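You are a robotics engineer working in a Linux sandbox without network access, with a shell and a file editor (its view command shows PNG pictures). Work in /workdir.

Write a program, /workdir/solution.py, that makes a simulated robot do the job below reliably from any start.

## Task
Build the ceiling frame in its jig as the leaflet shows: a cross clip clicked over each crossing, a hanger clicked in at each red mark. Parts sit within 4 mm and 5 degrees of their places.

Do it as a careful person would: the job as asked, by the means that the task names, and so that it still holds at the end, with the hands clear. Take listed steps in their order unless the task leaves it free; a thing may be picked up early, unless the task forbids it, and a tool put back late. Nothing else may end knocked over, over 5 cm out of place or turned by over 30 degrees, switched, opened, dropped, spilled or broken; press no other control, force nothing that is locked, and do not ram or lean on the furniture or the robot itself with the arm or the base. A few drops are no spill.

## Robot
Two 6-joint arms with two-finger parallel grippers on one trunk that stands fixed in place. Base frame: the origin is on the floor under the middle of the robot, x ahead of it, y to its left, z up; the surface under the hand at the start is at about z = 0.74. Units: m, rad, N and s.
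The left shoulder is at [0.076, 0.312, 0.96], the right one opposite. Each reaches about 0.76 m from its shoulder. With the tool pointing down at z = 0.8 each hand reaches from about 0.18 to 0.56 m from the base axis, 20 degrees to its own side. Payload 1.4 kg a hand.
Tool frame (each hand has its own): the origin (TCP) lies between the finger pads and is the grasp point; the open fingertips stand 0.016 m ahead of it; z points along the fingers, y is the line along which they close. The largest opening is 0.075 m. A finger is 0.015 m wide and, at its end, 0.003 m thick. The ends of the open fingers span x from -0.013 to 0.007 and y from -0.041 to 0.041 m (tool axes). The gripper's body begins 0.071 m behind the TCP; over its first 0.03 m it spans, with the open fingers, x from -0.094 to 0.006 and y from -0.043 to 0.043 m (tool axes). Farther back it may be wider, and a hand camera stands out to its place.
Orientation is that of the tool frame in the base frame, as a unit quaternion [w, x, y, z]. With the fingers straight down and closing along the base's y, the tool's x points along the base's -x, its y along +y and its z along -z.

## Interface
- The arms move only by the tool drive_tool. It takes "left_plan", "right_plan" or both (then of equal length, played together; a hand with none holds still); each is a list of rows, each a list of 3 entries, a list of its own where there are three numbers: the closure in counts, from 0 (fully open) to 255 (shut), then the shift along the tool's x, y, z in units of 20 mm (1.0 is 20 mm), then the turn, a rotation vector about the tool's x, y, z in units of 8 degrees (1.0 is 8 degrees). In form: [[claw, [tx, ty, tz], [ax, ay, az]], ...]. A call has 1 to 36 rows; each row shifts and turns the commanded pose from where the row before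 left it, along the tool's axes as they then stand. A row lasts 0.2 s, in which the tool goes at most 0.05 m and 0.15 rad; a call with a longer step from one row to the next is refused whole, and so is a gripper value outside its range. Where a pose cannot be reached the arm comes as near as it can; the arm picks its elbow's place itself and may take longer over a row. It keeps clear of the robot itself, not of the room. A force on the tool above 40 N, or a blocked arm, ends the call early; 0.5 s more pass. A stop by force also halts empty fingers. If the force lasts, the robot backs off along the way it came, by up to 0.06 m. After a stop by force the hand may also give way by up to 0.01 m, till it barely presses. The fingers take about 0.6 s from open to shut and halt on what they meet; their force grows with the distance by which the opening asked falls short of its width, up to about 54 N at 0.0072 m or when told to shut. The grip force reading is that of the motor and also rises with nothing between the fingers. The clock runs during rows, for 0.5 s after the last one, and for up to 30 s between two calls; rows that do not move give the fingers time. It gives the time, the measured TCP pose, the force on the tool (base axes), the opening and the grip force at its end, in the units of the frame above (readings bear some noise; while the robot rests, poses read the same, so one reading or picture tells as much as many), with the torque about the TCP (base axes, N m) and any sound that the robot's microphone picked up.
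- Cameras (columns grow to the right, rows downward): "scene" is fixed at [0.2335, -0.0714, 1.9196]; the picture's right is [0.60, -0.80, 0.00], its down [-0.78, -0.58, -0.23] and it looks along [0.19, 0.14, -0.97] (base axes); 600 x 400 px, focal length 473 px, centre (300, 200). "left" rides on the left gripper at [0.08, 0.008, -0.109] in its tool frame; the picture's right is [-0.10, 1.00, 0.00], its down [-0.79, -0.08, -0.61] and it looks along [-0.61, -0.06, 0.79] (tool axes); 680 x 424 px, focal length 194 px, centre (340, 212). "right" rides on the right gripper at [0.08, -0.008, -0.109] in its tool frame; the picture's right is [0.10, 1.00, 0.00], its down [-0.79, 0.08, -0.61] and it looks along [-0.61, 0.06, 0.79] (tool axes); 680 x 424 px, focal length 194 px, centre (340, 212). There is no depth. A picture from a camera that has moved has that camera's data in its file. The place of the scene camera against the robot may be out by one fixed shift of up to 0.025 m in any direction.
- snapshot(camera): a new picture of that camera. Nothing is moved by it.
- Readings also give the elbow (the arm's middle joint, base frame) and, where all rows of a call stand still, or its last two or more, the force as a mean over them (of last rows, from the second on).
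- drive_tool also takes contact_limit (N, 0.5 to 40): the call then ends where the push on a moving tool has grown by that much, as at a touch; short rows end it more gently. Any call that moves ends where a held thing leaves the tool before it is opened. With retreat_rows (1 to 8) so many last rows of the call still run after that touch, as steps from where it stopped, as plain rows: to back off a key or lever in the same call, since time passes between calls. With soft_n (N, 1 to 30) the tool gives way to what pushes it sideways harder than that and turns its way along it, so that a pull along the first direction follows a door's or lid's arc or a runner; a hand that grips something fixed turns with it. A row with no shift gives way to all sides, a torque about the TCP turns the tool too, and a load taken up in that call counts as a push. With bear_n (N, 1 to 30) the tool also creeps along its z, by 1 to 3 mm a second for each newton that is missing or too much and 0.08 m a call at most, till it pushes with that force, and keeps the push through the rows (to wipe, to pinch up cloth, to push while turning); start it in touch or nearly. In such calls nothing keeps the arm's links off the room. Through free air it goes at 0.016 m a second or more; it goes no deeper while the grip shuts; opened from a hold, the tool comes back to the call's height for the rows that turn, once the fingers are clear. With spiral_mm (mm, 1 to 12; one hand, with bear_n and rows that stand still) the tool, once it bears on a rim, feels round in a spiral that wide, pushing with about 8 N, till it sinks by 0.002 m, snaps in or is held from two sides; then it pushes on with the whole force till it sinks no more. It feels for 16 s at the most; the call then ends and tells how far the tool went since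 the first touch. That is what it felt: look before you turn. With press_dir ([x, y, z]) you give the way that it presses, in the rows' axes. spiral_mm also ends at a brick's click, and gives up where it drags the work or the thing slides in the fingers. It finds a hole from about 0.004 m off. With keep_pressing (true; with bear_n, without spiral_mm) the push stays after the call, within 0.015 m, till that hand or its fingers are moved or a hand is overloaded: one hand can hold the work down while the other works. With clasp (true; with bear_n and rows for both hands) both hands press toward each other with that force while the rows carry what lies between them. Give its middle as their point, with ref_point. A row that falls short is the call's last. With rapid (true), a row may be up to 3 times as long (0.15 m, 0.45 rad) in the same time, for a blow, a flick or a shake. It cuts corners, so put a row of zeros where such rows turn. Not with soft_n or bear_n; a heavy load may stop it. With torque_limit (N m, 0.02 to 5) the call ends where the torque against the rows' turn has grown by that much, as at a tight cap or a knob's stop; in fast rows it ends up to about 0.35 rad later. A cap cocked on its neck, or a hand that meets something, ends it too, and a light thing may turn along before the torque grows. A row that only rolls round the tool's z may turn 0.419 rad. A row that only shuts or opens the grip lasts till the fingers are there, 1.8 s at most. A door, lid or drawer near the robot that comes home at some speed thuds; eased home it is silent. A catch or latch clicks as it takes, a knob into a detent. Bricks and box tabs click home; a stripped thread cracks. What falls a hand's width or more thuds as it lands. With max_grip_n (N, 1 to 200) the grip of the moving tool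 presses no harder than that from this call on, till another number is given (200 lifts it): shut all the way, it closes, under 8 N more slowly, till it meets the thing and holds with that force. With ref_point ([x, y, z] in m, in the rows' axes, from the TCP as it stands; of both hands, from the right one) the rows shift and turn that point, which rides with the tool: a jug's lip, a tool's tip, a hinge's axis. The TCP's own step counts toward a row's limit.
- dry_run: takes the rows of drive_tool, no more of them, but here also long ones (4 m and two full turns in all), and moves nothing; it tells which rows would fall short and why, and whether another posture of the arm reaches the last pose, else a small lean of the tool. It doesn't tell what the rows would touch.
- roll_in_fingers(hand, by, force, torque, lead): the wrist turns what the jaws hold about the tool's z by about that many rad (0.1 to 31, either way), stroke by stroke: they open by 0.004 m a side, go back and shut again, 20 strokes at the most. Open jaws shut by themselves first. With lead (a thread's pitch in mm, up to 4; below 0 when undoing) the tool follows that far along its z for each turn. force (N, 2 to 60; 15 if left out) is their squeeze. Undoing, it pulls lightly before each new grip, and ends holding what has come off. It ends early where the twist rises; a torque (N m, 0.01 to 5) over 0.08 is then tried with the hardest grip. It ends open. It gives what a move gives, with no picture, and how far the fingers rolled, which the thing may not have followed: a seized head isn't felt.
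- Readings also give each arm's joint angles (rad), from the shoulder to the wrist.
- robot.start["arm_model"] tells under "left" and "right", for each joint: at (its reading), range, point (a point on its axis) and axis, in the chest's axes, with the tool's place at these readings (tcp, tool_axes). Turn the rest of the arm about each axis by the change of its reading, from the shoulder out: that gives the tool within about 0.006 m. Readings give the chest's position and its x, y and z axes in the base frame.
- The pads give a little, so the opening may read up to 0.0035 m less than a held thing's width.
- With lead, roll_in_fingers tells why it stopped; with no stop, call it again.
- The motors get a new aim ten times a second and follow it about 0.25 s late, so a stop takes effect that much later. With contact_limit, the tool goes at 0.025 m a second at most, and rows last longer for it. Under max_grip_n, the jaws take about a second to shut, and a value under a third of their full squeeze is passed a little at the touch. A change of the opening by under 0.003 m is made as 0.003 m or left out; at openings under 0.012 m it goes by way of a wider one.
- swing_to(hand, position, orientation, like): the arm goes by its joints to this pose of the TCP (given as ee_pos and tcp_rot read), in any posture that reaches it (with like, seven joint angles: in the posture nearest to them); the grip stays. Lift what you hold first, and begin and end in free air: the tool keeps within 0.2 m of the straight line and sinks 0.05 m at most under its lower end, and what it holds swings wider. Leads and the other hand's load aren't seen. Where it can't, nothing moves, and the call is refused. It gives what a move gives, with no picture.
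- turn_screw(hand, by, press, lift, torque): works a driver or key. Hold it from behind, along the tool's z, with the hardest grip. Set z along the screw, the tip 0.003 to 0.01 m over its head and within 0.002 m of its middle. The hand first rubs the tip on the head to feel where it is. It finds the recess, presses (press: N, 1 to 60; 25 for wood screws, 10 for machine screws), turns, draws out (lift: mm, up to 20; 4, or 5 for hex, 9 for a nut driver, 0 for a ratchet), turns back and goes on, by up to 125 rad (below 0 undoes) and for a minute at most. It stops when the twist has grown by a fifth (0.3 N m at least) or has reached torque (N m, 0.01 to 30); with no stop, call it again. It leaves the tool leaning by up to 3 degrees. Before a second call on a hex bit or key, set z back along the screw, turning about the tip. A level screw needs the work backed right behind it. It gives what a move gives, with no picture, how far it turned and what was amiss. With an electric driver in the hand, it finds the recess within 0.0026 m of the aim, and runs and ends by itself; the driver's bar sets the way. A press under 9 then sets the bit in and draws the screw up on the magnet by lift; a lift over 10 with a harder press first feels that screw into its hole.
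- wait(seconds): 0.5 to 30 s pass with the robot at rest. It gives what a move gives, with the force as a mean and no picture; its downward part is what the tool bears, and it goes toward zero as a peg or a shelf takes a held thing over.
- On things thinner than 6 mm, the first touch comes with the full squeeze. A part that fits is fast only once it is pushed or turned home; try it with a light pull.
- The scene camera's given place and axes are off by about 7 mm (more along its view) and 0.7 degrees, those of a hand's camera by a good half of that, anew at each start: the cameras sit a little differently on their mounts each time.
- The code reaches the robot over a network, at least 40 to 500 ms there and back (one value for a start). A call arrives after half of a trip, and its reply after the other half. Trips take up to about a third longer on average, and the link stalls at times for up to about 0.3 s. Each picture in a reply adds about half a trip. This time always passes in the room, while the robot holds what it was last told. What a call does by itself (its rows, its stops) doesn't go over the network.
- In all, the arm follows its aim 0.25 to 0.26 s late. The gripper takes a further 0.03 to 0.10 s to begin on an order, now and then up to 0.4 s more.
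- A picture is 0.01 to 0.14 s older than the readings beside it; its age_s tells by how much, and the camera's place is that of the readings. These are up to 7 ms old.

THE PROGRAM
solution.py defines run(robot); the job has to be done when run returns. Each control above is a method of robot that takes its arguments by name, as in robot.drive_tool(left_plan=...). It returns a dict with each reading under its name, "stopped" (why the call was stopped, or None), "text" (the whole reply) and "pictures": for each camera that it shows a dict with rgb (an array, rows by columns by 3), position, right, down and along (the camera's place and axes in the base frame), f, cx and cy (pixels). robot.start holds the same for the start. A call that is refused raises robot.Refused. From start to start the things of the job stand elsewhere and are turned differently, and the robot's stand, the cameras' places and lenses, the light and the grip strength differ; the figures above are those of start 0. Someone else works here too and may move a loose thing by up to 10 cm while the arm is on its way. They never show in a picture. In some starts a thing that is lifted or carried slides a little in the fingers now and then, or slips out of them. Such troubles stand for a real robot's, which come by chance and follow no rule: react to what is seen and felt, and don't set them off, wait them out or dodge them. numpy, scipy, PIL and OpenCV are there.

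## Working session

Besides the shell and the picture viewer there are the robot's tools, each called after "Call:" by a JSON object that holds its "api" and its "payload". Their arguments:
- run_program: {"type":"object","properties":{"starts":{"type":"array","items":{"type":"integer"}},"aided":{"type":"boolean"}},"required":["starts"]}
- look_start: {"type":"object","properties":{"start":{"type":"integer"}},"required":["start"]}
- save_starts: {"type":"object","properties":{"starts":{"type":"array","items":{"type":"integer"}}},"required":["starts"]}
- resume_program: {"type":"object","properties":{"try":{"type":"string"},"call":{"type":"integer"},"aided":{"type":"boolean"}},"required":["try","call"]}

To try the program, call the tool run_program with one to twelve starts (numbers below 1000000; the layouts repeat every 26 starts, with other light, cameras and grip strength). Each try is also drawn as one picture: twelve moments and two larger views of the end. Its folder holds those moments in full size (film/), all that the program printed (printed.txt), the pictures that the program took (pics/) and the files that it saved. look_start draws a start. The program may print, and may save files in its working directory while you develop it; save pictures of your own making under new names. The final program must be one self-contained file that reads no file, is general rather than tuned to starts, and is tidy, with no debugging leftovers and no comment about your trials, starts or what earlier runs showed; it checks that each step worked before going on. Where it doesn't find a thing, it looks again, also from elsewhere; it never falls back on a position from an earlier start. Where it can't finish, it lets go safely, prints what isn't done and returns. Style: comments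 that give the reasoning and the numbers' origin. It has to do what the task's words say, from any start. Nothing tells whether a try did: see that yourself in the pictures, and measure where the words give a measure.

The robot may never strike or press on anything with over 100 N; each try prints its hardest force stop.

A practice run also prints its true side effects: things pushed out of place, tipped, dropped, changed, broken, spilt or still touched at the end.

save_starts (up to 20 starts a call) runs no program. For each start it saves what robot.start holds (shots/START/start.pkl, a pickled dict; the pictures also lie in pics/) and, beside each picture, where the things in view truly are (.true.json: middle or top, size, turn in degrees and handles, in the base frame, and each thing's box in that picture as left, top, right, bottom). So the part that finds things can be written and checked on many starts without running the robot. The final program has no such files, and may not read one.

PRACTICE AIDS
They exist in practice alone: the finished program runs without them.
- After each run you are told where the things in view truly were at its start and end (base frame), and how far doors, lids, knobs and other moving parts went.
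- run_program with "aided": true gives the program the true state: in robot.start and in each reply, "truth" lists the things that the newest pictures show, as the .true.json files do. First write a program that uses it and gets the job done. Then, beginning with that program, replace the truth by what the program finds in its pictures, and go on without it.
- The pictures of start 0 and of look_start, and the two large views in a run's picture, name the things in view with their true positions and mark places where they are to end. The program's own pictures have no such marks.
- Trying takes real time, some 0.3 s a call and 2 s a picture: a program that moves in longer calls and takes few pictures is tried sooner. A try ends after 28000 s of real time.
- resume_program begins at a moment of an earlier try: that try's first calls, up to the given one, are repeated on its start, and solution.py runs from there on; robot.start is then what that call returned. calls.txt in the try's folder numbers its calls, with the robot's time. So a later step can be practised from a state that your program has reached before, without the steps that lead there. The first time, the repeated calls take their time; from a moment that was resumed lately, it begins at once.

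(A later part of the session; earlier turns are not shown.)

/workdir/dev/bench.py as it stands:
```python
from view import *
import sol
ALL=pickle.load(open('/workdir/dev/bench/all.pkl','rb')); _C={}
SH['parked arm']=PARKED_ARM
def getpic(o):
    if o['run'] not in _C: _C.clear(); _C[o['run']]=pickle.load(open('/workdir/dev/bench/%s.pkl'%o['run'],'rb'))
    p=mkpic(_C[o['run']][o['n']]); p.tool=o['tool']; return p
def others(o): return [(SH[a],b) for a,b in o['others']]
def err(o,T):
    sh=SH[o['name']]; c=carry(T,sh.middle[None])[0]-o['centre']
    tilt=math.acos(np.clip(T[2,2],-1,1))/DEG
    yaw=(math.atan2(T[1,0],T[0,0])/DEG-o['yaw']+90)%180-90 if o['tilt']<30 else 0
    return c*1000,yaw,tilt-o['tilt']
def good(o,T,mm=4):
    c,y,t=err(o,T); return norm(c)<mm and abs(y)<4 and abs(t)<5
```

```bash
cd /workdir && cat build.py && ls dev runs | head -150 && cat dev/hooks.py && cat dev/b_held.py dev/t_rim.py dev/lg.sh
```

```text
import sys,glob,re
mode=sys.argv[1] if len(sys.argv)>1 else 'lib'
src=''.join(open(f).read() for f in sorted(glob.glob('/workdir/src/*.py')))
open('/workdir/dev/sol.py','w').write(src)
if mode=='final':
    out=[l for l in src.split('\n') if '#DEV' not in l]
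    open('/workdir/solution.py','w').write('\n'.join(out))
elif mode!='lib':
    open('/workdir/solution.py','w').write(src+'\n'+open('/workdir/dev/hooks.py').read()+'\n'+(open(mode).read() if mode!='dev' else ''))
dev:
__pycache__
armcal.py
b_held.py
b_part.py
ba2.py
ba3.py
bench
bench.py
ck.py
finger.py
hooks.py
jig7.pkl
jigba.py
jigfit.py
jigs.pkl
lay2.py
layouts.py
lg.sh
mkbench.py
modelba.py
partba.py
reach.py
rect.py
show.py
sol.py
src_ctx3
src_ctx4
src_ctx5
t1.py
t_arm.py
t_beam.py
t_cov.py
t_det.py
t_drop.py
t_finger.py
t_fric.py
t_fric2.py
t_jig.py
t_leaf.py
t_plan.py
t_rim.py
t_stiff.py
t_sv.py
t_tr.py
t_truth.py
t_z.py
util.py
view.py
vis.py
x1.py
x2.py
x3.py
x4.py
x5.py
x6.py
x7.py
xcommon.py
xlib.py

runs:
003_start1
004_start7
005_start22
006_start7
007_start23
008_start23
009_start23
010_start23
011_start23
012_start23
013_start22
013_start7
014_start15
014_start18
014_start22
014_start3
015_start15
015_start18
015_start22
015_start5
016_start1
016_start10
016_start15
016_start2
016_start22
016_start3
016_start6
016_start7
# ================= development hooks =================
import os as _os, sys as _sys, pickle as _pk, time as _time, json as _json, traceback as _tb, resource as _res
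np.set_printoptions(precision=2,suppress=True,linewidth=170)
_START=int(_os.getcwd().split('start')[-1].split('_')[0].split('-')[0]) if 'start' in _os.getcwd() else -1
_KINDS={'s':SHORTS,'l':LONGS,'c':CLIPS,'h':HANGERS}
_LOG=open('dev.txt','w'); _print=print
def log(*a): _print(*a,file=_LOG,flush=True)
def print(*a,**k): log('>>> [%d]'%(SPY.n if SPY else 0),*a); _print(*a,flush=True)
class Spy:
    def __init__(s,robot,n0=0):
        s.r=robot; s.start=robot.start; s.n=n0; s.f=open('log.pkl','wb'); s.t0=_time.time(); s.last=robot.start; s.wait_=0; s.truth=None
    def rec(s,*a): _pk.dump(a,s.f); s.f.flush()
    def __getattr__(s,name):
        fn=getattr(s.r,name)
        if name=='Refused': return fn
        def call(**kw):
            t=_time.time(); o=fn(**kw); s.n+=1; s.wait_+=_time.time()-t
            if name!='snapshot': s.last=o
            s.truth=o.get('truth') or s.truth
            s.rec('call',s.n,name,kw,{k:v for k,v in o.items() if k!='pictures'})
            if name!='snapshot':
                extra=[l for l in o.get('text','').split('\n') if not l.startswith(('t:','left_','right_','chest','left joints','right joints','truth','stops so far'))]
                if extra: log('   [%d]'%s.n,' | '.join(extra)[:250])
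            return o
        return call
SPY=None
_look=Arm.look
def _look2(self):
    pic=_look(self); pic.id=SPY.n
    SPY.rec('pic',pic.id,self.hand,cv2.imencode('.png',pic.rgb)[1],pic.tool,pic.mount,pic.opening,self.read_joints); del pic.rgb; return pic
Arm.look=_look2
_locate=locate
def locate(pic,shape,expected,doubt,others=(),*a,**k):
    m=_locate(pic,shape,expected,doubt,others,*a,**k); who=_sys._getframe(1).f_code.co_name
    if SPY and hasattr(pic,'id') and who not in('find_jig','verify','<listcomp>'):
        SPY.rec('fit',pic.id,shape.name,pic.tool,expected,doubt,[(s.name,T) for s,T in others],m.pose,m.score,m.seen,m.odd,who)
        e=gap(m.pose,expected)
        if m.seen: log('      #%d %s %s sc %.2f seen %.2f odd %.1f'%(pic.id,who,shape.name,m.score,m.seen,m.odd),np.round(e[:3]*1000,1),np.round(e[3:]/DEG,1))
    return m
def mark(job,tag):
    st=dict(n=SPY.n,surveys=job.surveys,jig=job.jig,leaflet=job.leaflet,parts=[dict(p.__dict__,kind=p.kind.shape.name[0]) for p in job.parts],grasp=job.grasp,grip=job.grip,arm=job.arms.index(job.arm),
            held=job.parts.index(job.held) if job.held else None,arms=[{k:v for k,v in a.__dict__.items() if k!='link'} for a in job.arms])
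    _pk.dump(st,open('ck%d.pkl'%SPY.n,'wb'))
    log('== call %d t %.0f real %.0f (calls %.0f cpu %.0f, %d MB): %s, seated %d/%d'%(SPY.n,SPY.last['t'],_time.time()-SPY.t0,SPY.wait_,_time.process_time(),_res.getrusage(0).ru_maxrss/1024,tag,sum(p.seat is not None for p in job.parts),len(job.parts)))
    if tag in('surveyed','found again') and SPY.truth:
        try: log('   truth err',[(p.kind.shape.name[0],round(1000*min(norm(np.array(t['centre'])-p.middle) for t in SPY.truth))) for p in job.parts])
        except Exception: pass
def restore(job,path):
    st=_pk.load(open(path,'rb')); job.jig,job.leaflet,job.grasp,job.grip=st['jig'],st['leaflet'],st['grasp'],st['grip']; job.parts=[]; job.surveys=st['surveys']; job.arm=job.arms[st['arm']]
    for d in st['parts']:
        p=Part(_KINDS[d['kind']],d['pose']); p.__dict__.update(d,kind=p.kind); job.parts.append(p)
    job.held=None if st['held'] is None else job.parts[st['held']]
    for a,d in zip(job.arms,st['arms']): a.__dict__.update(d)
    SPY.n=st['n']
_Job=Job; CK=[None]
def Job(robot):
    global SPY
    SPY=Spy(robot); job=_Job(SPY)
    if CK[0]: restore(job,'/workdir/runs/'+CK[0])
    return job
def status(job,seat,tag):
    a=job.arm; T=a.tool@inv(job.grasp); e=gap(T,seat); F=np.array(a.reading('force')); M=np.array(a.reading('torque'))+np.cross(a.tool[:3,3]-T[:3,3],[0,0,F[2]])
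    log('  ',tag,'[%d]'%SPY.n,np.round(e[:3]*1000,1),np.round(e[3:]/DEG,1),'F',F,'M',np.round(M,2),a.opening); return e
_run=run
def run(robot):
    try: _run(robot)
    except BaseException: log(_tb.format_exc()); raise
_drive=Link.drive
def _drive2(self,arguments):
    if SPY and (SPY.n>CAP[0] or _time.time()-SPY.t0>CAP[1]): raise SystemExit('dev cap')
    return _drive(self,arguments)
Link.drive=_drive2; CAP=[1100,3600]
from bench import *
rng=np.random.default_rng(1)
def hdoubt(tool,T,mm,deg,skew=.7):
    askew=skew+deg/10
    return levered(spread((mm,.5+mm/20,mm),(askew,deg,askew),tool[:3,:3]),T[:3,3]-carry(tool,PAD[None])[0])+spread(.1,.05)
def fit(p,sh,T,ot,mm,deg):
    ms=[]
    for mm,deg in((mm,deg),(10,10)):
        ms.append(locate(p,sh,T,hdoubt(p.tool,T,mm,deg),ot,1000+500*round(mm)))
    m=best_of(ms,(0,.015))
    if m is ms[1]: m=locate(p,sh,m.pose,hdoubt(p.tool,m.pose,4,5),ot,1500); ms.append(m)
    return m,ms
if __name__=='__main__':
  for nm in sys.argv[2:]:
    S=[o for o in ALL if o['name'].startswith(nm) and o['who']=='sight_held' and good(o,o['result'],3 if o['jig'] else 0)]
    S=S[::max(1,len(S)//int(sys.argv[1]))]; R={}
    t0=time.time()
    for o in S:
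        p=getpic(o); sh=SH[o['name']]; ot=others(o); T0=o['result']; pad=p.tool@pose(PAD)
        for lab,mm,deg in(('none',0,0),('small',4,5),('large',10,12)):
            a=rng.uniform(0,6.3); d=pose((mm*MM*math.cos(a),0,mm*MM*math.sin(a)*(1 if nm in('clip','hanger') else .3)),about(1,deg*DEG*rng.uniform(-1,1)))
            m,ms=fit(p,sh,pad@d@inv(pad)@T0,ot,1.5,2)
            R.setdefault(lab,[]).append((good(o,m.pose,3.2),m.score,ms[0].score,len(ms),*np.r_[err(o,m.pose)]))
            if not good(o,m.pose,3.2): print('  ',lab,o['run'],o['n'],np.r_[err(o,m.pose)].round(),[(round(float(x.score),2),round(x.extent)) for x in ms])
    for lab,v in R.items():
        v=np.array(v); g=v[:,0]>0; print(nm,lab,g.sum(),len(v),'score',np.percentile(v[g,1],[0,5,25,50,95]),'wide',(v[:,3]>2).mean().round(2),'err',v[g,4:].mean(0),v[g,4:].std(0))
    print('%.1fs each'%((time.time()-t0)/len(S)/3))
from view import *
import re,os
for run in sys.argv[1:]:
    L=load(run); calls={r[1]:r for r in L if r[0]=='call'}
    txt=open('/workdir/runs/%s/dev.txt'%run).read().split('\n')
    att=0; aim=None; lean_=None
    print('=====',run)
    for l in txt:
        if l.startswith('picking'): pk=l
        if l.startswith('to seat'): att=0; lean_=l
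        if l.startswith('  aim'): aim=l
        m=re.match(r'\s+rim 28 \[(\d+)\] \[(.*?)\] \[(.*?)\]',l)
        if m:
            n=int(m[1]); 
            if n>800: break
            e=np.array(m[2].split(),float)
            def rel(n):
                tr=calls[n][4].get('truth')
                if not tr: return None
                cl=[t for t in tr if t['name'][0]=='g' and t['centre'][2]>.78]; lo=[t for t in tr if t['name'][0]=='l' and t['centre'][2]>.77]; sh=[t for t in tr if t['name'][0]=='s']
                if not cl or not lo: return None
                c=cl[0]; l_=min(lo,key=lambda t:abs(t['centre'][0]-c['centre'][0])); s=min(sh,key=lambda t:abs(t['centre'][1]-c['centre'][1]))
                return '%3.0f %3.0f z%3.0f yaw %3.0f tilt %d'%((c['centre'][0]-l_['centre'][0])*1e3,(c['centre'][1]-s['centre'][1])*1e3,(c['centre'][2]-.775)*1e3,(c['yaw']-l_['yaw']+180)%180-90,c['tilt'])
            a=np.array(re.search(r'\[(.*?)\]',aim)[1].split(),float)
            print(n,pk.split()[2][0],pk[pk.rindex('['):].replace(' ',''),lean_.split()[-1],'att',att,'est %4.1f %4.1f %4.1f yaw %4.1f'%(a[0],a[1],a[2]+35.7,a[5]),'| true',rel(n-1),'| end',rel(n),'| est',e,'PASS' if e[2]<25.2 else '')
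            att+=1
#!/bin/bash
# lg.sh RUN from to [pattern to drop]  : compact log between call numbers
awk -v a=$2 -v b=$3 '{ if (match($0,/(#|call |\[)[0-9]+[] ]/)) { s=substr($0,RSTART,RLENGTH); gsub(/[^0-9]/,"",s); if ($0 ~ /^ *#|^==|^>>>|rim|light|^   F |^   \[/) n=s+0 } if (n>=a && n<=b) print }' /workdir/runs/$1/dev.txt | grep -v "^   [a-z]* \?[a-z]* 0\.[0-9][0-9] 0\.[0-9][0-9] " | grep -v "${4:-observe jig}" | sed -e 's/  */ /g' -e 's/\[ /[/g' -e 's/ \]/]/g' -e 's/real .*MB)//' -e 's/channel//' -e 's/sight_//' | cut -c1-170
```

View /workdir/start0/pics/000_scene.png

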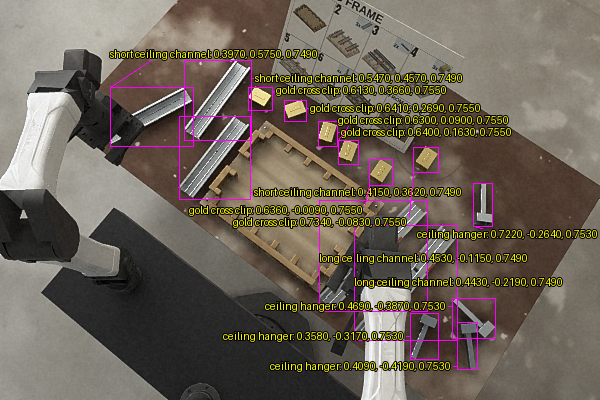

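```bash
cd /workdir/dev && export OMP_NUM_THREADS=1 OPENBLAS_NUM_THREADS=1 && python t_rim.py 016_start1 016_start7 016_start3 016_start22 2>&1 | cut -c1-220 | head -80
```

```text
===== 016_start1
190 l [0.0.21.] 30 att 0 est  0.1  1.4 38.1 yaw  0.5 | true   0   0 z 38 yaw  -1 tilt 2 | end  -1   5 z 15 yaw  -1 tilt 3 | est [-0.7  4.8 15.3] PASS
241 l [0.0.21.] 2 att 0 est -0.7 -1.1 34.2 yaw  0.1 | true  -1   0 z 35 yaw   0 tilt 2 | end   0   2 z 15 yaw  -1 tilt 2 | est [-0.5  0.6 14.9] PASS
264 l [0.0.27.] 30 att 0 est  0.5 -1.2 35.0 yaw -0.6 | true   4  -2 z 34 yaw  -1 tilt 1 | end  -1   2 z 16 yaw   0 tilt 2 | est [-4.1  2.3 17.1] PASS
309 r [0.0.21.] 6 att 0 est -0.5 -0.9 34.9 yaw -0.3 | true  -1  -1 z 34 yaw   1 tilt 2 | end  -2   2 z 29 yaw   1 tilt 3 | est [-1.7  1.2 29.9] 
315 r [0.0.21.] 6 att 1 est -0.3  0.8 38.7 yaw  0.1 | true  -1   1 z 37 yaw   1 tilt 2 | end  -1   3 z 29 yaw   1 tilt 2 | est [ 0.9  0.6 30.1] 
320 r [0.0.21.] 6 att 2 est -0.4  1.4 36.8 yaw  0.4 | true  -1   2 z 36 yaw   1 tilt 3 | end  -2   3 z 29 yaw   1 tilt 2 | est [-0.7  0.5 29.9] 
323 r [0.0.21.] 6 att 3 est  0.5 -0.5 36.7 yaw -0.4 | true   0   0 z 35 yaw   1 tilt 3 | end  -1   2 z 29 yaw   1 tilt 3 | est [ 0.7  0.4 29.6] 
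326 r [0.0.21.] 6 att 4 est  0.1  0.5 34.4 yaw  0.1 | true   0   1 z 33 yaw   1 tilt 3 | end  -5   1 z 29 yaw   1 tilt 3 | est [-4.1 -0.  30.2] 
352 r [0.0.26.] 16 att 0 est -1.5  0.3 34.8 yaw  0.3 | true   0   0 z 34 yaw   0 tilt 1 | end  -1  -1 z  9 yaw  -1 tilt 1 | est [-3.2 -1.4  8.9] PASS
399 l [0.0.27.] 22 att 0 est  0.6 -0.0 34.8 yaw  0.2 | true   3   0 z 34 yaw   0 tilt 1 | end   4   1 z 29 yaw   0 tilt 1 | est [ 1.6  0.5 28.4] 
408 l [0.0.27.] 22 att 1 est -0.5 -1.1 33.8 yaw  0.3 | true   1  -1 z 33 yaw   0 tilt 1 | end   4   1 z 28 yaw   0 tilt 1 | est [ 1.4  0.7 28.4] 
411 l [0.0.27.] 22 att 2 est -1.0 -0.2 35.1 yaw -0.3 | true   1   0 z 34 yaw  -1 tilt 0 | end   3   2 z 28 yaw   0 tilt 0 | est [ 0.4  2.2 27.3] 
414 l [0.0.27.] 22 att 3 est  0.4  0.3 37.5 yaw -0.1 | true   2   0 z 37 yaw   0 tilt 0 | end   4   1 z 28 yaw   0 tilt 1 | est [ 0.9 -0.4 28.2] 
417 l [0.0.27.] 22 att 4 est -0.5 -1.2 36.6 yaw  0.1 | true   2  -1 z 36 yaw   0 tilt 1 | end   4   2 z 28 yaw   0 tilt 1 | est [ 1.   0.7 28.4] 
445 l [0.0.21.] 1 att 0 est  0.8 -0.5 35.1 yaw -0.2 | true   1   0 z 36 yaw  -1 tilt 2 | end   0   1 z 12 yaw  -1 tilt 2 | est [-2.7 -0.7 10.8] PASS
504 l [0.0.21.] 5 att 0 est -1.2  0.7 35.1 yaw  0.3 | true  -1   1 z 35 yaw   0 tilt 2 | end   0   1 z 15 yaw  -1 tilt 2 | est [-0.9  0.1 15. ] PASS
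===== 016_start7
168 l [0.0.21.] 14 att 0 est  0.0  0.2 35.6 yaw -0.2 | true   0  -1 z 36 yaw  -2 tilt 2 | end   0   3 z 16 yaw  -1 tilt 3 | est [-0.4  2.9 16.7] PASS
191 l [0.0.21.] 14 att 0 est -0.7 -0.4 38.6 yaw  0.6 | true  -1  -1 z 39 yaw  -1 tilt 2 | end   0   1 z 19 yaw  -1 tilt 1 | est [-1.2  0.6 18.6] PASS
214 l [0.0.21.] 10 att 0 est  1.2  0.4 37.5 yaw  0.0 | true   1   0 z 39 yaw   0 tilt 3 | end  -1   0 z 29 yaw   0 tilt 4 | est [-0.9 -0.9 26.8] 
217 l [0.0.21.] 10 att 1 est  0.1 -0.4 36.8 yaw  0.0 | true   1   0 z 37 yaw   0 tilt 3 | end   0   2 z 17 yaw   0 tilt 1 | est [-2.1  1.2 17.3] PASS
240 l [0.0.21.] 17 att 0 est -0.4 -1.8 37.7 yaw  0.1 | true   0  -1 z 39 yaw   0 tilt 2 | end   0   0 z 12 yaw   0 tilt 2 | est [-0.6 -1.4 11.7] PASS
249 l [0.0.21.] 17 att 1 est  1.7 -0.1 36.5 yaw  0.1 | true   2   0 z 37 yaw   0 tilt 4 | end   0  -1 z 12 yaw   0 tilt 2 | est [-0.8 -1.9 11. ] PASS
271 l [0.0.21.] 22 att 0 est -0.3  1.4 39.4 yaw  0.2 | true   0   1 z 39 yaw  -1 tilt 2 | end  -1   3 z 14 yaw  -1 tilt 2 | est [-0.4  3.1 13.8] PASS
311 l [0.0.21.] 1 att 0 est  0.1  0.9 38.5 yaw -0.5 | true   0   1 z 38 yaw  -1 tilt 1 | end   0   3 z 17 yaw   0 tilt 2 | est [-2.   2.2 17.1] PASS
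===== 016_start3
195 l [0.0.21.] 1 att 0 est -0.7  1.4 35.6 yaw -0.2 | true  -1   2 z 37 yaw  -1 tilt 4 | end  -1   3 z 15 yaw  -1 tilt 3 | est [-0.9  2.3 13.8] PASS
230 l [0.0.21.] 2 att 0 est  0.0 -0.7 35.8 yaw  0.1 | true   0   1 z 37 yaw   0 tilt 2 | end  -3   5 z 29 yaw   0 tilt 3 | est [-2.1  3.  27.2] 
233 l [0.0.21.] 2 att 1 est -0.8 -1.1 37.7 yaw -0.4 | true  -1   0 z 38 yaw   0 tilt 2 | end   3   3 z 29 yaw   1 tilt 2 | est [ 1.4  0.5 27.8] 
238 l [0.0.21.] 2 att 2 est -0.0  1.2 36.1 yaw  0.1 | true   1   2 z 37 yaw   1 tilt 3 | end   0   2 z 17 yaw   1 tilt 2 | est [-1.4 -0.  17.3] PASS
297 l [0.0.21.] 9 att 0 est  0.2 -0.6 34.2 yaw  0.2 | true  -1   0 z 36 yaw   0 tilt 4 | end  -1   0 z 19 yaw   0 tilt 3 | est [-0.3 -2.  17.4] PASS
305 l [0.0.21.] 9 att 1 est -0.8  0.4 35.4 yaw  0.3 | true  -2   2 z 37 yaw   0 tilt 3 | end  -3   1 z 29 yaw  -1 tilt 4 | est [ 0.3 -0.5 26.8] 
308 l [0.0.21.] 9 att 2 est -0.0 -1.1 35.6 yaw -0.2 | true  -2   0 z 37 yaw  -1 tilt 3 | end   0   0 z 20 yaw   0 tilt 3 | est [ 0.1 -1.7 18.6] PASS
339 r [0.0.21.] 6 att 0 est  0.5 -0.0 36.4 yaw  0.2 | true   0   0 z 35 yaw   1 tilt 2 | end  -1   3 z 29 yaw   1 tilt 2 | est [-0.2  2.7 29.2] 
344 r [0.0.21.] 6 att 1 est  0.8 -1.0 35.5 yaw  0.0 | true   0  -1 z 34 yaw   1 tilt 2 | end   0   0 z 29 yaw   1 tilt 2 | est [ 1.2 -1.2 29.2] 
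347 r [0.0.21.] 6 att 2 est  0.6 -0.3 36.3 yaw -0.3 | true   1   0 z 35 yaw   0 tilt 2 | end   0   1 z 20 yaw   1 tilt 2 | est [-0.6  0.6 21.1] PASS
368 r [0.0.21.] 14 att 0 est  1.4  1.0 38.0 yaw -0.2 | true   0   1 z 38 yaw   1 tilt 1 | end   0   0 z 11 yaw   1 tilt 3 | est [ 0.4 -0.9 12.1] PASS
411 l [0.0.21.] 1 att 0 est  0.5 -0.4 34.0 yaw -0.2 | true  -1   1 z 35 yaw  -1 tilt 1 | end  -1   4 z 15 yaw  -1 tilt 2 | est [-0.7  1.3 15. ] PASS
===== 016_start22
247 l [0.0.21.] 2 att 0 est  0.7 -0.2 39.2 yaw  0.6 | true  -1  -1 z 39 yaw   0 tilt 2 | end   0   1 z 15 yaw  -1 tilt 2 | est [ 0.8  1.  15.4] PASS
297 r [0.0.21.] 6 att 0 est -0.8 -0.9 34.9 yaw  0.2 | true  -1   1 z 34 yaw   1 tilt 3 | end  -2   2 z 29 yaw   1 tilt 2 | est [ 0.1 -0.7 29.7] 
300 r [0.0.21.] 6 att 1 est  0.7  0.6 36.7 yaw  0.2 | true   0   2 z 35 yaw   1 tilt 2 | end  -2   3 z 29 yaw   1 tilt 2 | est [-0.8  1.3 30.2] 
303 r [0.0.21.] 6 att 2 est  0.2 -0.8 34.5 yaw -0.3 | true   0   1 z 33 yaw   1 tilt 3 | end  -1   1 z 29 yaw   1 tilt 2 | est [ 0.6 -1.1 29. ] 
306 r [0.0.21.] 6 att 3 est -0.3  0.4 37.0 yaw  0.2 | true  -1   2 z 36 yaw   1 tilt 2 | end  -2   3 z 29 yaw   1 tilt 2 | est [-1.4  1.1 29.7] 
309 r [0.0.21.] 6 att 4 est -0.2 -0.7 34.0 yaw -0.0 | true  -1   1 z 33 yaw   1 tilt 3 | end   1   0 z 13 yaw   1 tilt 3 | est [ 0.2 -2.4 14.9] PASS
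377 r [0.0.21.] 21 att 0 est  0.5 -1.1 35.4 yaw -0.1 | true  -1   1 z 35 yaw   1 tilt 3 | end  -3   3 z 29 yaw   1 tilt 2 | est [-1.2  0.4 26.4] 
380 r [0.0.21.] 21 att 1 est -1.1  0.2 36.6 yaw  0.1 | true  -2   2 z 36 yaw   1 tilt 3 | end  -2   5 z 29 yaw   1 tilt 3 | est [-1.5  2.  28.1] 
383 r [0.0.21.] 21 att 2 est -0.3  1.4 37.7 yaw  0.3 | true  -2   3 z 37 yaw   1 tilt 3 | end  -3   4 z 29 yaw   1 tilt 2 | est [-0.   0.9 29.1] 
386 r [0.0.21.] 21 att 3 est  0.3 -0.9 34.8 yaw -0.4 | true  -1   1 z 34 yaw   1 tilt 3 | end  -3   4 z 29 yaw   1 tilt 2 | est [-1.4  1.  28.5] 
389 r [0.0.21.] 21 att 4 est  0.4 -0.8 34.0 yaw -0.0 | true  -1   1 z 33 yaw   1 tilt 3 | end  -3   3 z 29 yaw   1 tilt 2 | est [-1.  -0.1 28.1] 
468 l [0.0.21.] 16 att 0 est  0.0  0.1 36.1 yaw  0.0 | true  -1   1 z 36 yaw   0 tilt 4 | end  -1  -1 z 15 yaw   0 tilt 3 | est [-0.9 -2.9 15.1] PASS
476 l [0.0.21.] 16 att 1 est -0.6 -0.8 35.6 yaw  0.2 | true  -1   1 z 36 yaw   0 tilt 5 | end  -2   6 z 30 yaw  -1 tilt 6 | est [-0.8  3.3 28.8] 
479 l [0.0.21.] 16 att 2 est  0.7 -0.7 36.5 yaw  0.8 | true  -1   2 z 37 yaw  -1 tilt 5 | end   1   1 z 15 yaw  -1 tilt 7 | est [ 1.2 -2.2 14.9] PASS
487 l [0.0.21.] 16 att 3 est  0.4 -0.3 34.5 yaw -0.7 | true   1   1 z 34 yaw  -1 tilt 3 | end   0  -1 z 17 yaw   0 tilt 4 | est [-0.1 -1.8 17. ] PASS
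495 l [0.0.21.] 16 att 4 est -1.2  0.1 35.2 yaw  0.4 | true  -2   3 z 37 yaw   0 tilt 11 | end   0   1 z 16 yaw   0 tilt 10 | est [-0.8 -3.2 15.1] PASS
521 l [0.0.21.] 1 att 0 est  1.5 -0.0 39.0 yaw  0.2 | true   1   0 z 39 yaw  -1 tilt 2 | end  -4   2 z 28 yaw  -1 tilt 1 | est [-2.3  0.7 28. ] 
526 l [0.0.21.] 1 att 1 est  0.1  0.7 33.9 yaw  0.2 | true  -1   1 z 34 yaw  -1 tilt 2 | end   0   0 z 20 yaw  -1 tilt 1 | est [-0.3 -1.5 18.8] PASS
584 l [0.0.21.] 1 att 0 est  1.0 -0.1 36.8 yaw  0.4 | true   0   0 z 37 yaw  -1 tilt 2 | end   0   1 z 17 yaw  -1 tilt 2 | est [ 1.1  0.  18.1] PASS
639 l [0.0.21.] 11 att 0 est  1.1 -0.9 39.2 yaw -0.1 | true   0  -1 z 40 yaw   0 tilt 4 | end   0   0 z 19 yaw   0 tilt 2 | est [ 0.7 -1.2 18.6] PASS
```

```bash
cd /workdir && dev/lg.sh 016_start7 0 2000 | grep -v "^ *#" | grep -E "^(picking|to |>>>|==| rim| light| F | seen| inspect| final)" | cut -c1-150 | head -170
```

```text
== call 49 t 71 : surveyed, seated 0/15
picking short  left [0.389, 0.517, 0.749] lean 0 [-40. 0. 12.]
to seat [0. 0. 12.] up 1.0 lean 0
== call 63 t 120 : aimed, seated 0/15
 rim 10 [64] [-1.6 -0.4 1.6] [-0.4 0.7 -0.1] F [0.3 -0.8 0.3] M [-0.05 -0.07 -0.02] 0.0465
 light [65] [-1.4 -0.2 -0.] [-0.5 0.7 -0.1] F [-1.3 0.8 2.8] M [-0.06 -0.21 -0.01] 0.0465
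 seen [-0.8 0.4 0.7 -0.8 0. 0.] 0.9 1.0
 inspect [0.8 0.2]
== call 70 t 128 : advanced, seated 1/15
picking short  left [0.383, 0.44, 0.749] lean 8 [-60. 0. 12.]
to seat [0. -125. 12.] up 1.0 lean 7
== call 84 t 150 : aimed, seated 1/15
 rim 10 [85] [-1.4 -1. 1.6] [-0.2 0.4 -0.3] F [0.1 0.9 -0.6] M [-0.04 -0.14 -0.01] 0.0465
 light [86] [-1.8 -1.2 0.6] [-0.3 0.3 -0.3] F [-0.8 1.2 2.2] M [-0.02 -0.1 -0.01] 0.0465
 seen [-0.3 0.1 1.2 -0. 0.3 -0.2] 0.6 1.8
 inspect [0.6 0.3]
== call 91 t 159 : advanced, seated 2/15
picking short  left [0.375, 0.671, 0.749] lean 8 [-60. 0. 12.]
to seat [0. 125. 12.] up 1.0 lean 7
== call 104 t 182 : aimed, seated 2/15
 rim 10 [105] [-0.4 -1.3 0.6] [-0.2 0.4 -0.4] F [-0.8 0.4 -0.4] M [-0.02 -0.1 0.03] 0.0465
 light [106] [-0.6 -0.9 -1.] [-0.3 0.1 -0.4] F [-0.2 1.3 3.8] M [-0.12 0.05 0.07] 0.0465
 seen [0.4 -0.2 -0.1 -0.5 -0.2 -0.3] 1.0 0.8
 inspect [0.7 0.3]
== call 111 t 191 : advanced, seated 3/15
picking long  left [0.415, -0.052, 0.749] lean 7 [0. 0. 12.]
to seat [-60. 0. 30.] up 1.0 lean 7
== call 124 t 213 : aimed, seated 3/15
 rim 10 [125] [-2.6 0.9 0.5] [-0.1 0.9 -0.2] F [-0.6 0.3 -2.3] M [-0.05 -0.03 -0.04] 0.0469
 light [126] [-2.5 1.1 -0.8] [-0.3 0.8 -0.1] F [-1. 2. 2.3] M [-0.14 -0.08 0.04] 0.0469
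 seen [-0.9 0.4 -0.4 -0.1 0.6 -0.1] 1.3 0.9
 inspect [1.1 0.9]
== call 131 t 222 : advanced, seated 4/15
picking long  left [0.393, -0.139, 0.749] lean 22 [-20. 0. 12.]
to seat [60. 0. 30.] up 1.0 lean 22
== call 146 t 247 : aimed, seated 4/15
 rim 10 [147] [-0.9 1.9 0.2] [0.1 0.3 -0.] F [1. -0.1 -1.6] M [0.08 0. 0.07] 0.0469
 light [148] [-1.2 1.9 -1.] [0.1 0.4 -0.] F [-2.2 -0.4 2.1] M [0.26 -0.1 0.08] 0.0469
 seen [-0.7 1.5 -0.2 0. 0.3 -0.] 1.7 0.5
 inspect [1.5 1.]
== call 153 t 256 : advanced, seated 5/15
picking clip left [0.566, 0.445, 0.754] lean 15 [0. 0. 21.]
to seat [-60. -125. 20.] up 1.0 lean 14
== call 167 t 279 : aimed, seated 5/15
 rim 28 [168] [-0.4 2.9 16.7] [0.9 -0. 0.2] F [-0.8 0.5 -0.5] M [-0. -0. -0.02] 0.0512
 rim 10 [169] [-0.7 0.2 2.] [-0. 0.1 0.4] F [-0.2 0.4 1.1] M [-0.02 -0.06 0.04] 0.0512
 light [170] [-0.4 0.6 1.6] [-0. 0.2 0.5] F [-0.9 0.2 3.8] M [-0.01 -0.05 0.05] 0.0512
 seen [0.5 1. 1.7 0.1 0.7 -0.3] 1.3 2.0
 F 8 [172] [-0.3 1.1 0.5] [0.2 0.2 0.1] F [1. -0.4 10.1] M [-0.03 -0.02 -0.02] 0.0512
 F 13 [173] [-0.5 2.2 -0.5] [0.2 0.4 0.2] F [-1.3 1.3 13.3] M [-0.05 -0.03 0.06] 0.0512
 F 18 [174] [-1.6 1.7 -1.3] [0.3 0.4 0.] F [-0.2 -0.9 17.7] M [0.01 0.03 0.01] 0.0512
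 F 23 [175] [-3. 2.4 -2.4] [0.6 0.6 -0.2] F [-0.5 0.2 21.3] M [-0.18 -0.18 0.] 0.0512
== call 178 t 299 : advanced, seated 6/15
picking clip left [0.599, 0.372, 0.754] lean 15 [0. 0. 21.]
to seat [-60. 0. 20.] up 1.0 lean 14
== call 190 t 319 : aimed, seated 6/15
 rim 28 [191] [-1.2 0.6 18.6] [-0.1 -0.1 -0.2] F [0.6 -0.3 -0.6] M [-0. -0.02 -0.02] 0.0512
 rim 10 [192] [-1. -0.7 1.6] [-0.5 -0. 0.2] F [0.8 0.2 1.2] M [0.01 -0. 0.] 0.0512
 light [193] [-1. -0.6 1.1] [-0.4 0.2 0.2] F [-1.5 0.5 4.2] M [-0.01 -0.1 -0.02] 0.0512
 seen [-0.1 0.9 1.4 -0.6 1. -0.3] 1.1 2.0
 F 8 [195] [-0.3 0.8 0.4] [-0.2 0.1 0.] F [-0.8 0.8 10.9] M [-0.07 -0.06 -0.02] 0.0512
 F 13 [196] [-0.9 1.2 -0.2] [-0.1 0.3 0.] F [1.1 -0.2 13.9] M [-0.07 0.05 0.01] 0.0512
 F 18 [197] [-1.9 1.4 -0.8] [-0.1 0.5 -0.] F [-0.1 0.3 15.8] M [-0. 0.04 0.06] 0.0512
 F 23 [198] [-4.7 2. -2.5] [-0. 0.9 -0.1] F [0.5 -0.2 22.2] M [-0.17 -0.33 0.05] 0.0512
== call 201 t 339 : advanced, seated 7/15
picking clip left [0.597, 0.223, 0.754] lean 8 [0. 0. 21.]
to seat [-60. 125. 20.] up 1.0 lean 10
== call 213 t 360 : aimed, seated 7/15
 rim 28 [214] [-0.9 -0.9 26.8] [-1.1 0.1 0.1] F [-1.3 0.5 6.4] M [0.1 -0.12 0.] 0.0512
== call 216 t 367 : aimed, seated 7/15
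 rim 28 [217] [-2.1 1.2 17.3] [0.8 0.3 -0.1] F [0. 0.5 1.2] M [0.03 -0.04 0.01] 0.0512
 rim 10 [218] [-1.9 0.2 2.1] [0.2 0.2 -0.2] F [-1. 0. 0.9] M [0.01 0.01 0.03] 0.0512
 light [219] [-1.3 0.5 1.1] [0.3 0.1 -0.2] F [-1.5 -0.3 6.2] M [0.13 -0. 0.03] 0.0512
 seen [-1. 0.6 1.3 1. -0.2 -0.2] 1.2 1.7
 F 8 [221] [-1.5 1.4 0.2] [0.5 0. -0.1] F [-1.9 0.6 10.6] M [0.08 0.07 -0.03] 0.0512
 F 13 [222] [-1.7 1.9 -0.5] [0.5 0.1 -0.1] F [0.8 -0.1 14.4] M [0.11 0.05 -0.03] 0.0512
 F 18 [223] [-1.8 2.3 -1.3] [0.6 0.2 -0.1] F [1.5 -1.1 17.7] M [0.11 0.14 0.] 0.0512
 F 23 [224] [-1.9 2.7 -2.5] [0.9 0.3 -0.] F [1.4 -1. 23.6] M [0.46 0.42 -0.04] 0.0512
== call 227 t 386 : advanced, seated 8/15
picking clip left [0.614, 0.288, 0.754] lean 15 [0. 0. 21.]
to seat [60. 0. 20.] up 1.0 lean 17
== call 239 t 408 : aimed, seated 8/15
 rim 28 [240] [-0.6 -1.4 11.7] [-0.9 0.8 0.3] F [-1.7 0.2 -0.2] M [-0.01 -0.03 -0.02] 0.0512
 rim 10 [241] [0.1 2.4 7.2] [1. 0.4 -0.] F [-2.2 2.5 4.7] M [0.06 -0.05 -0.01] 0.0512
 light [242] [1. 2. 6.5] [0.9 0.1 0.1] F [1.4 -1.3 7.4] M [0.07 0.07 0.02] 0.0512
 seen [0.4 4.8 8.8 1.5 -0.1 0.4] 5.0 9.3
== call 248 t 425 : aimed, seated 8/15
 rim 28 [249] [-0.8 -1.9 11.] [-0.9 0.5 -0.2] F [-3.6 2.1 0.2] M [-0.02 -0.06 -0.04] 0.0512
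 rim 10 [250] [-0.2 -1.5 1.4] [-0.5 0.3 -0.2] F [-0.2 0.1 2.4] M [-0.07 -0.03 0.] 0.0512
 light [251] [0.4 -2. -0.2] [-0.8 0.1 0.] F [0.6 -2.4 5.2] M [-0.13 -0.01 0.01] 0.0512
 seen [0.3 -0.5 1.8 -0.1 -0.1 -0.1] 0.7 1.8
 F 8 [253] [0.1 -1.2 -0.] [-0.3 0.1 -0.] F [-2.1 -0.7 9.5] M [-0.09 -0.08 0.03] 0.0512
 F 13 [254] [0.2 -1.6 -1.3] [-0.5 -0. -0.] F [-1.2 -0.4 13.7] M [-0.06 -0.03 -0.02] 0.0512
 F 18 [255] [-0.2 -2.7 -2.9] [-0.8 0.1 -0.1] F [0. 0.4 17.6] M [-0.35 -0.21 -0.03] 0.0512
== call 258 t 444 : advanced, seated 9/15
picking clip left [0.605, 0.118, 0.754] lean 23 [0. 0. 21.]
to seat [60. -125. 20.] up 1.0 lean 22
== call 270 t 462 : aimed, seated 9/15
 rim 28 [271] [-0.4 3.1 13.8] [0.6 -0.1 -0.2] F [0.1 -0.5 -0.3] M [0.01 0. 0.01] 0.0512
 rim 10 [272] [-1. 0.2 0.9] [-0.2 0.5 0.] F [-1.4 0. 1.1] M [-0.01 -0.05 0.07] 0.0512
 light [273] [-1.2 0.1 0.4] [-0.2 0.5 0.] F [-1.1 0.8 3.8] M [-0.05 -0.08 0.03] 0.0512
 seen [0.7 1.6 1.6 -0.1 0.8 0.3] 1.9 2.0
 F 8 [275] [0.1 1.1 0.2] [0.1 0.4 0.1] F [0.8 0.1 9.5] M [-0.05 -0.09 0.02] 0.0512
 F 13 [276] [-0.9 1.7 -1.3] [0.2 0.5 0.1] F [-0.1 0.7 14.7] M [-0.06 0.01 0.05] 0.0512
 F 18 [277] [-2.2 2.6 -3.3] [0.4 0.8 0.] F [-0.8 0.9 17.] M [-0.18 -0.27 0.12] 0.0512
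== call 280 t 483 : advanced, seated 10/15
picking clip right [0.643, -0.127, 0.754] lean 30 [0. 0. 21.]
to stopover [-108. -284. 0.] up 1.0 lean 29
== call 298 t 514 : advanced, seated 10/15
picking clip left [0.276, -0.104, 0.754] lean 0 [0. 0. 21.]
to seat [60. 125. 20.] up 1.0 lean 1
== call 310 t 540 : aimed, seated 10/15
 rim 28 [311] [-2. 2.2 17.1] [0. 0.5 0.3] F [2.2 0.2 -0.4] M [0.01 0.01 0.02] 0.0512
 rim 10 [312] [-2.1 -0.3 1.9] [-0.9 0.6 0.] F [-1. -0.1 2.6] M [0.03 -0.01 0.01] 0.0512
 light [313] [-1.6 0.1 0.6] [-0.5 0.5 0.] F [-1.4 0.7 5.1] M [0.1 -0.04 0.] 0.0512
 seen [-0.6 1.2 1.3 -0. 0. 0.] 1.4 1.4
 F 8 [315] [-1.4 1.8 0.1] [0.1 0.5 -0.1] F [-0.7 0.1 8.2] M [0.08 0.06 -0.02] 0.0512
 F 13 [316] [-2. 2.1 -0.9] [0.2 0.6 0.1] F [0.8 0.6 12.4] M [0.06 0.05 -0.03] 0.0512
 F 18 [317] [-2.2 3. -2.7] [0.6 0.7 0.] F [1.9 -1.3 17.3] M [0.32 0.41 0.03] 0.0512
== call 320 t 560 : advanced, seated 11/15
picking hanger left [0.381, -0.264, 0.753] lean 51 [0. 0. 60.]
to stopover [11. 295. 0.] up 1.0 lean 45
== call 339 t 595 : advanced, seated 11/15
picking hanger left [0.393, 0.478, 0.793] lean 0 [0. 0. 60.]
to seat [60. -62. 31.] up 1.0 lean 1
== call 352 t 622 : aimed, seated 11/15
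 rim 17 [353] [-2.1 -0.5 15.6] [-0.2 0.2 -0.] F [1. -0.7 6.8] M [-0.02 0.16 0.02] 0.0112
== call 355 t 629 : aimed, seated 11/15
 rim 17 [356] [-3.1 0.3 2.9] [0.1 0.9 -0.1] F [-1.5 1. -0.3] M [-0.04 -0.04 0.04] 0.0112
 rim 5 [357] [-1.5 -0.4 1.2] [-0.6 0.3 -0.1] F [0.1 -1. 2.4] M [0. 0.04 -0.01] 0.0112
 light [358] [-1.7 -0.8 1.] [-0.7 0.4 -0.1] F [0.8 0.2 5.1] M [0.01 0.03 0.02] 0.0112
 seen [-0.1 0.9 2. -0.8 0. 0.2] 1.0 2.3
 F 8 [360] [-0.9 0.1 0.8] [-0.7 0.4 0.2] F [0.5 -0.2 8.1] M [-0.01 0.07 0.03] 0.0112
 F 13 [361] [-1.6 -0.7 -0.] [-0.5 0.5 -0.] F [1.1 -0.9 14.1] M [-0.04 -0.01 -0.01] 0.0112
 F 18 [362] [-2.3 -1.4 -2.] [-0.6 0.7 0.] F [-0.6 -0.5 17.4] M [-0.27 -0.07 -0.04] 0.0112
== call 365 t 648 : advanced, seated 12/15
picking hanger right [0.31, -0.307, 0.753] lean 36 [0. 0. 60.]
to stopover [-44. -257. 0.] up 1.0 lean 60
== call 383 t 682 : advanced, seated 12/15
picking hanger left [0.339, -0.073, 0.793] lean 0 [0. 0. 60.]
to seat [60. 62. 31.] up 1.0 lean 0
== call 397 t 711 : aimed, seated 12/15
 rim 17 [398] [0.1 -1.1 5.4] [-0.4 0.2 -0.2] F [0.8 -1.7 0.4] M [0. -0.03 0.04] 0.0112
 rim 5 [399] [0.4 -1.4 2.2] [-0.6 -0.1 0.2] F [-0.6 -0.6 3.2] M [-0.03 0.02 -0.03] 0.0112
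 light [400] [-0.3 -1.6 2.] [-0.6 0.1 0.1] F [-1.4 0.1 3.6] M [-0.04 0.02 0.02] 0.0112
 seen [0.8 -0.1 2.7 -0.8 -0.1 0.2] 0.9 3.0
 F 8 [402] [0.6 -2.1 1.8] [-0.9 0.1 0.2] F [0.7 0.7 7.1] M [-0.05 0.01 -0.01] 0.0112
 F 13 [403] [0.3 -1.2 0.7] [-0.9 0.1 0.2] F [0.8 0.3 15.1] M [-0.06 0.02 0.03] 0.0112
 F 18 [404] [0.3 -2.8 -0.8] [-1.1 -0.1 -0.1] F [3. 1. 16.8] M [-0.08 0.33 0.07] 0.0112
== call 407 t 730 : advanced, seated 13/15
picking hanger right [0.453, -0.241, 0.753] lean 36 [0. 0. 45.]
to stopover [-123. -256. 0.] up 1.0 lean 60
== call 429 t 769 : advanced, seated 13/15
picking hanger left [0.26, -0.074, 0.793] lean 0 [0. 0. 60.]
to seat [-60. -62. 31.] up 1.0 lean 1
== call 443 t 797 : aimed, seated 13/15
 rim 17 [444] [-1.8 1.3 5.1] [-0. 0.4 0.1] F [-1.4 -0.7 0.3] M [-0.02 -0. 0.02] 0.0142
 rim 5 [445] [-2.3 0.1 3.3] [-0.5 0.5 0.1] F [-0.9 0.4 4.6] M [-0.01 -0.03 -0.01] 0.0142
 light [446] [-2. 0.1 3.1] [-0.6 0.5 0.1] F [-0.3 -0.6 5.2] M [0.06 -0.03 0.02] 0.0142
 seen [-0.9 0.8 3.9 -0.6 -0.5 0.2] 1.3 4.2
== call 449 t 809 : aimed, seated 13/15
 rim 17 [450] [-2.2 0.4 5.3] [-0.1 0.6 0.3] F [0.2 -0.6 0.5] M [-0.05 -0.04 0.01] 0.0142
 rim 5 [451] [-1.2 -0.1 4.2] [-0.1 0.3 0.1] F [0.3 -0.3 4.2] M [-0. -0.07 -0.01] 0.0142
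 light [452] [-1.2 -0.3 3.9] [-0.1 0.2 0.] F [1. -1. 8.2] M [0.05 -0.05 -0.01] 0.0142
 seen [-0.7 0.1 4. 0.1 -0.2 0.] 0.7 4.1
== call 457 t 824 : aimed, seated 13/15
 rim 17 [458] [-2.4 0.9 17.3] [-0.4 0.8 0.2] F [2.1 -1.3 6.3] M [0.13 0.15 -0.02] 0.0142
== call 460 t 831 : aimed, seated 13/15
 rim 17 [461] [-0.3 1. 5.] [0.1 0.3 -0.3] F [1.2 -0.6 0.] M [0. 0.03 0.01] 0.0142
 rim 5 [462] [-0.1 -0.4 3.1] [-0.1 0.3 -0.4] F [0.5 0. 5.1] M [-0. -0.04 -0.01] 0.0142
```

```bash
cd /workdir/dev && cat ck.py t_plan.py && cat ../runs/016_*/dev.txt | grep -E "^   \[[0-9]+\]" | sed -e 's/^   \[[0-9]*\] //' -e 's/[0-9.]\+/N/g' | sort | uniq -c | sort -rn | head -20; cat ../runs/016_*/dev.txt | grep ">>>" | sed -e 's/>>> \[[0-9]*\] //' -e 's/[0-9.]\+/N/g' | cut -c1-100 | sort | uniq -c | sort -rn
```

```text
from view import *
import sol
_K={'s':SHORTS,'l':LONGS,'c':CLIPS,'h':HANGERS}
def job_at(run,n=None):
    fs=sorted(glob.glob('/workdir/runs/%s/ck*.pkl'%run),key=lambda f:int(f.split('ck')[-1][:-4]))
    if n is not None: fs=[f for f in fs if int(f.split('ck')[-1][:-4])<=n]
    st=pickle.load(open(fs[-1],'rb')); L=load(run)
    class R: start=[r for r in L if r[0]=='call' and r[2]!='snapshot' and r[1]<=(n or st['n'])][-1][4]
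    job=Job(R); job.jig,job.leaflet,job.grasp,job.grip=st['jig'],st['leaflet'],st['grasp'],st['grip']; job.arm=job.arms[st['arm']]
    for d in st['parts']:
        p=Part(_K[d['kind']],d['pose']); p.__dict__.update(d,kind=p.kind); job.parts.append(p)
    job.held=None if st['held'] is None else job.parts[st['held']]
    for a,d in zip(job.arms,st['arms']): a.__dict__.update(d)
    return job,L
import time; t0=time.time()
from util import *
import sol
print('import %.1f'%(time.time()-t0),[len(k.grasps) for k in (SHORTS,LONGS,CLIPS,HANGERS)])
class R: start=pickle.load(open('/workdir/shots/0/start.pkl','rb'))
link=Link(R); arms=[Arm(link,h) for h in('left','right')]
for i in (map(int,sys.argv[1:]) if len(sys.argv)>1 else range(26)):
    J=true_jig(i); parts=true_parts(i); t0=time.time()
    fixed=[(JIG,J),(TRUNK,pose((.06,0,.96))),(LEAFLET,J@pose((0.28,0,0))@LEAFLET_ON_FOOT)]
    bw=lambda *ps: fixed+[p.body for p in parts if p not in ps]
    out=[]
    for kind,seats in STEPS:
        seats=[J@s for s in seats]; n=0
        while seats and n<14:
            n+=1; loose=[p for p in parts if p.kind is kind and p.seat is None]
            pl=Plan(arms,J,kind,seats,bw()); c=pl.choose(loose,bw) if loose else None
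            if c is None and loose:
                p=min(loose,key=lambda p:min(norm(p.pose[:3,3]-a.foot) for a in arms)); r=plan_rake(arms,p,bw(p))
                if r: out.append('RAKE%s%d:%s%s'%(r[0].hand[0],lean(r[1])/DEG,np.round(p.pose[:2,3],2),np.round(r[2][:2],2))); p.pose=pose(r[2])@p.pose; continue
            if c is None:
                out.append('!!%s%s'%(kind.shape.name[:2],[np.round(p.pose[:2,3],2).tolist() for p in loose])); break
            p,a,g=c; a=arms[a]; l0=lean(p.pose@kind.grasps[g])/DEG
            d=pl.destination(a,kind.grasps[g],g)
            if d is None: out.append('!!dest'); break
            T,final=d
            out.append('%s%s%d%s%s%d'%(kind.shape.name[0],a.hand[0].upper(),l0,'' if kind.square[g] else '*','>' if final else '~' if T[2,2]>.9 else '_',lean(T@kind.grasps[g])/DEG))
            p.lay(T)
            if final: p.seat=T; seats=[s for s in seats if norm(s[:3,3]-T[:3,3])>.01]
    print(i,J[:2,3],len(parts),'%.0fs'%(time.time()-t0),len(out),' '.join(out),flush=True)
     54 heard: snap
     11 right hand out of reach, approached as far as the arm can: row N (row N: joint N at its end (N is at the shoulder); short by N m and N rad)
     11 left hand out of reach, approached as far as the arm can: row N (row N: the arm would meet the robot's body; short by N m and N rad)
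     10 right hand out of reach, approached as far as the arm can: row N (row N: the arm would meet the robot's body; short by N m and N rad)
      4 the right forearm leant on something, up to N N
      3 stopped in row N (right hand): the force on the tool passed its limit at N N (the readings are from after the stop); the commanded pose is now the measured one
      3 stopped in row N (left hand): the held thing left the tool; the commanded pose is now the measured one
      2 stopped in row N (right hand): the held thing left the tool; the commanded pose is now the measured one
      2 right hand out of reach, approached as far as the arm can: row N (row N: the arm would meet the other arm; short by N m and N rad)
      1 left hand out of reach, approached as far as the arm can: row N (row N: joint N at its end (N is at the shoulder); short by N m and N rad)
     37 Trouble: a clip is not where it was
     31 Trouble: a clip has slid in the fingers
     30 Trouble: a clip does not go in
     10 Trouble: no place for the held short channel
     10 Trouble: a clip is out of reach
      8 Trouble: no place for the held clip
      7 Trouble: a hanger is not where it was
      3 Trouble: the fingers did not close on a clip
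      3 Trouble: stopped in row N (right hand): the force on the tool passed its limit at N N (the readings 
      3 Trouble: stopped in row N (left hand): the held thing left the tool; the commanded pose is now the m
      3 Trouble: a hanger does not go in
      2 Trouble: the fingers did not close on a hanger
      2 Trouble: stopped in row N (right hand): the held thing left the tool; the commanded pose is now the 
      2 Trouble: a short channel is not where it was
      2 Trouble: a long channel does not go in
      2 Trouble: a hanger has slid in the fingers
      1 Trouble: row N steps farther than a row can; nothing moved
      1 Trouble: no room for the planned grip
      1 Trouble: a long channel is not where it was
```

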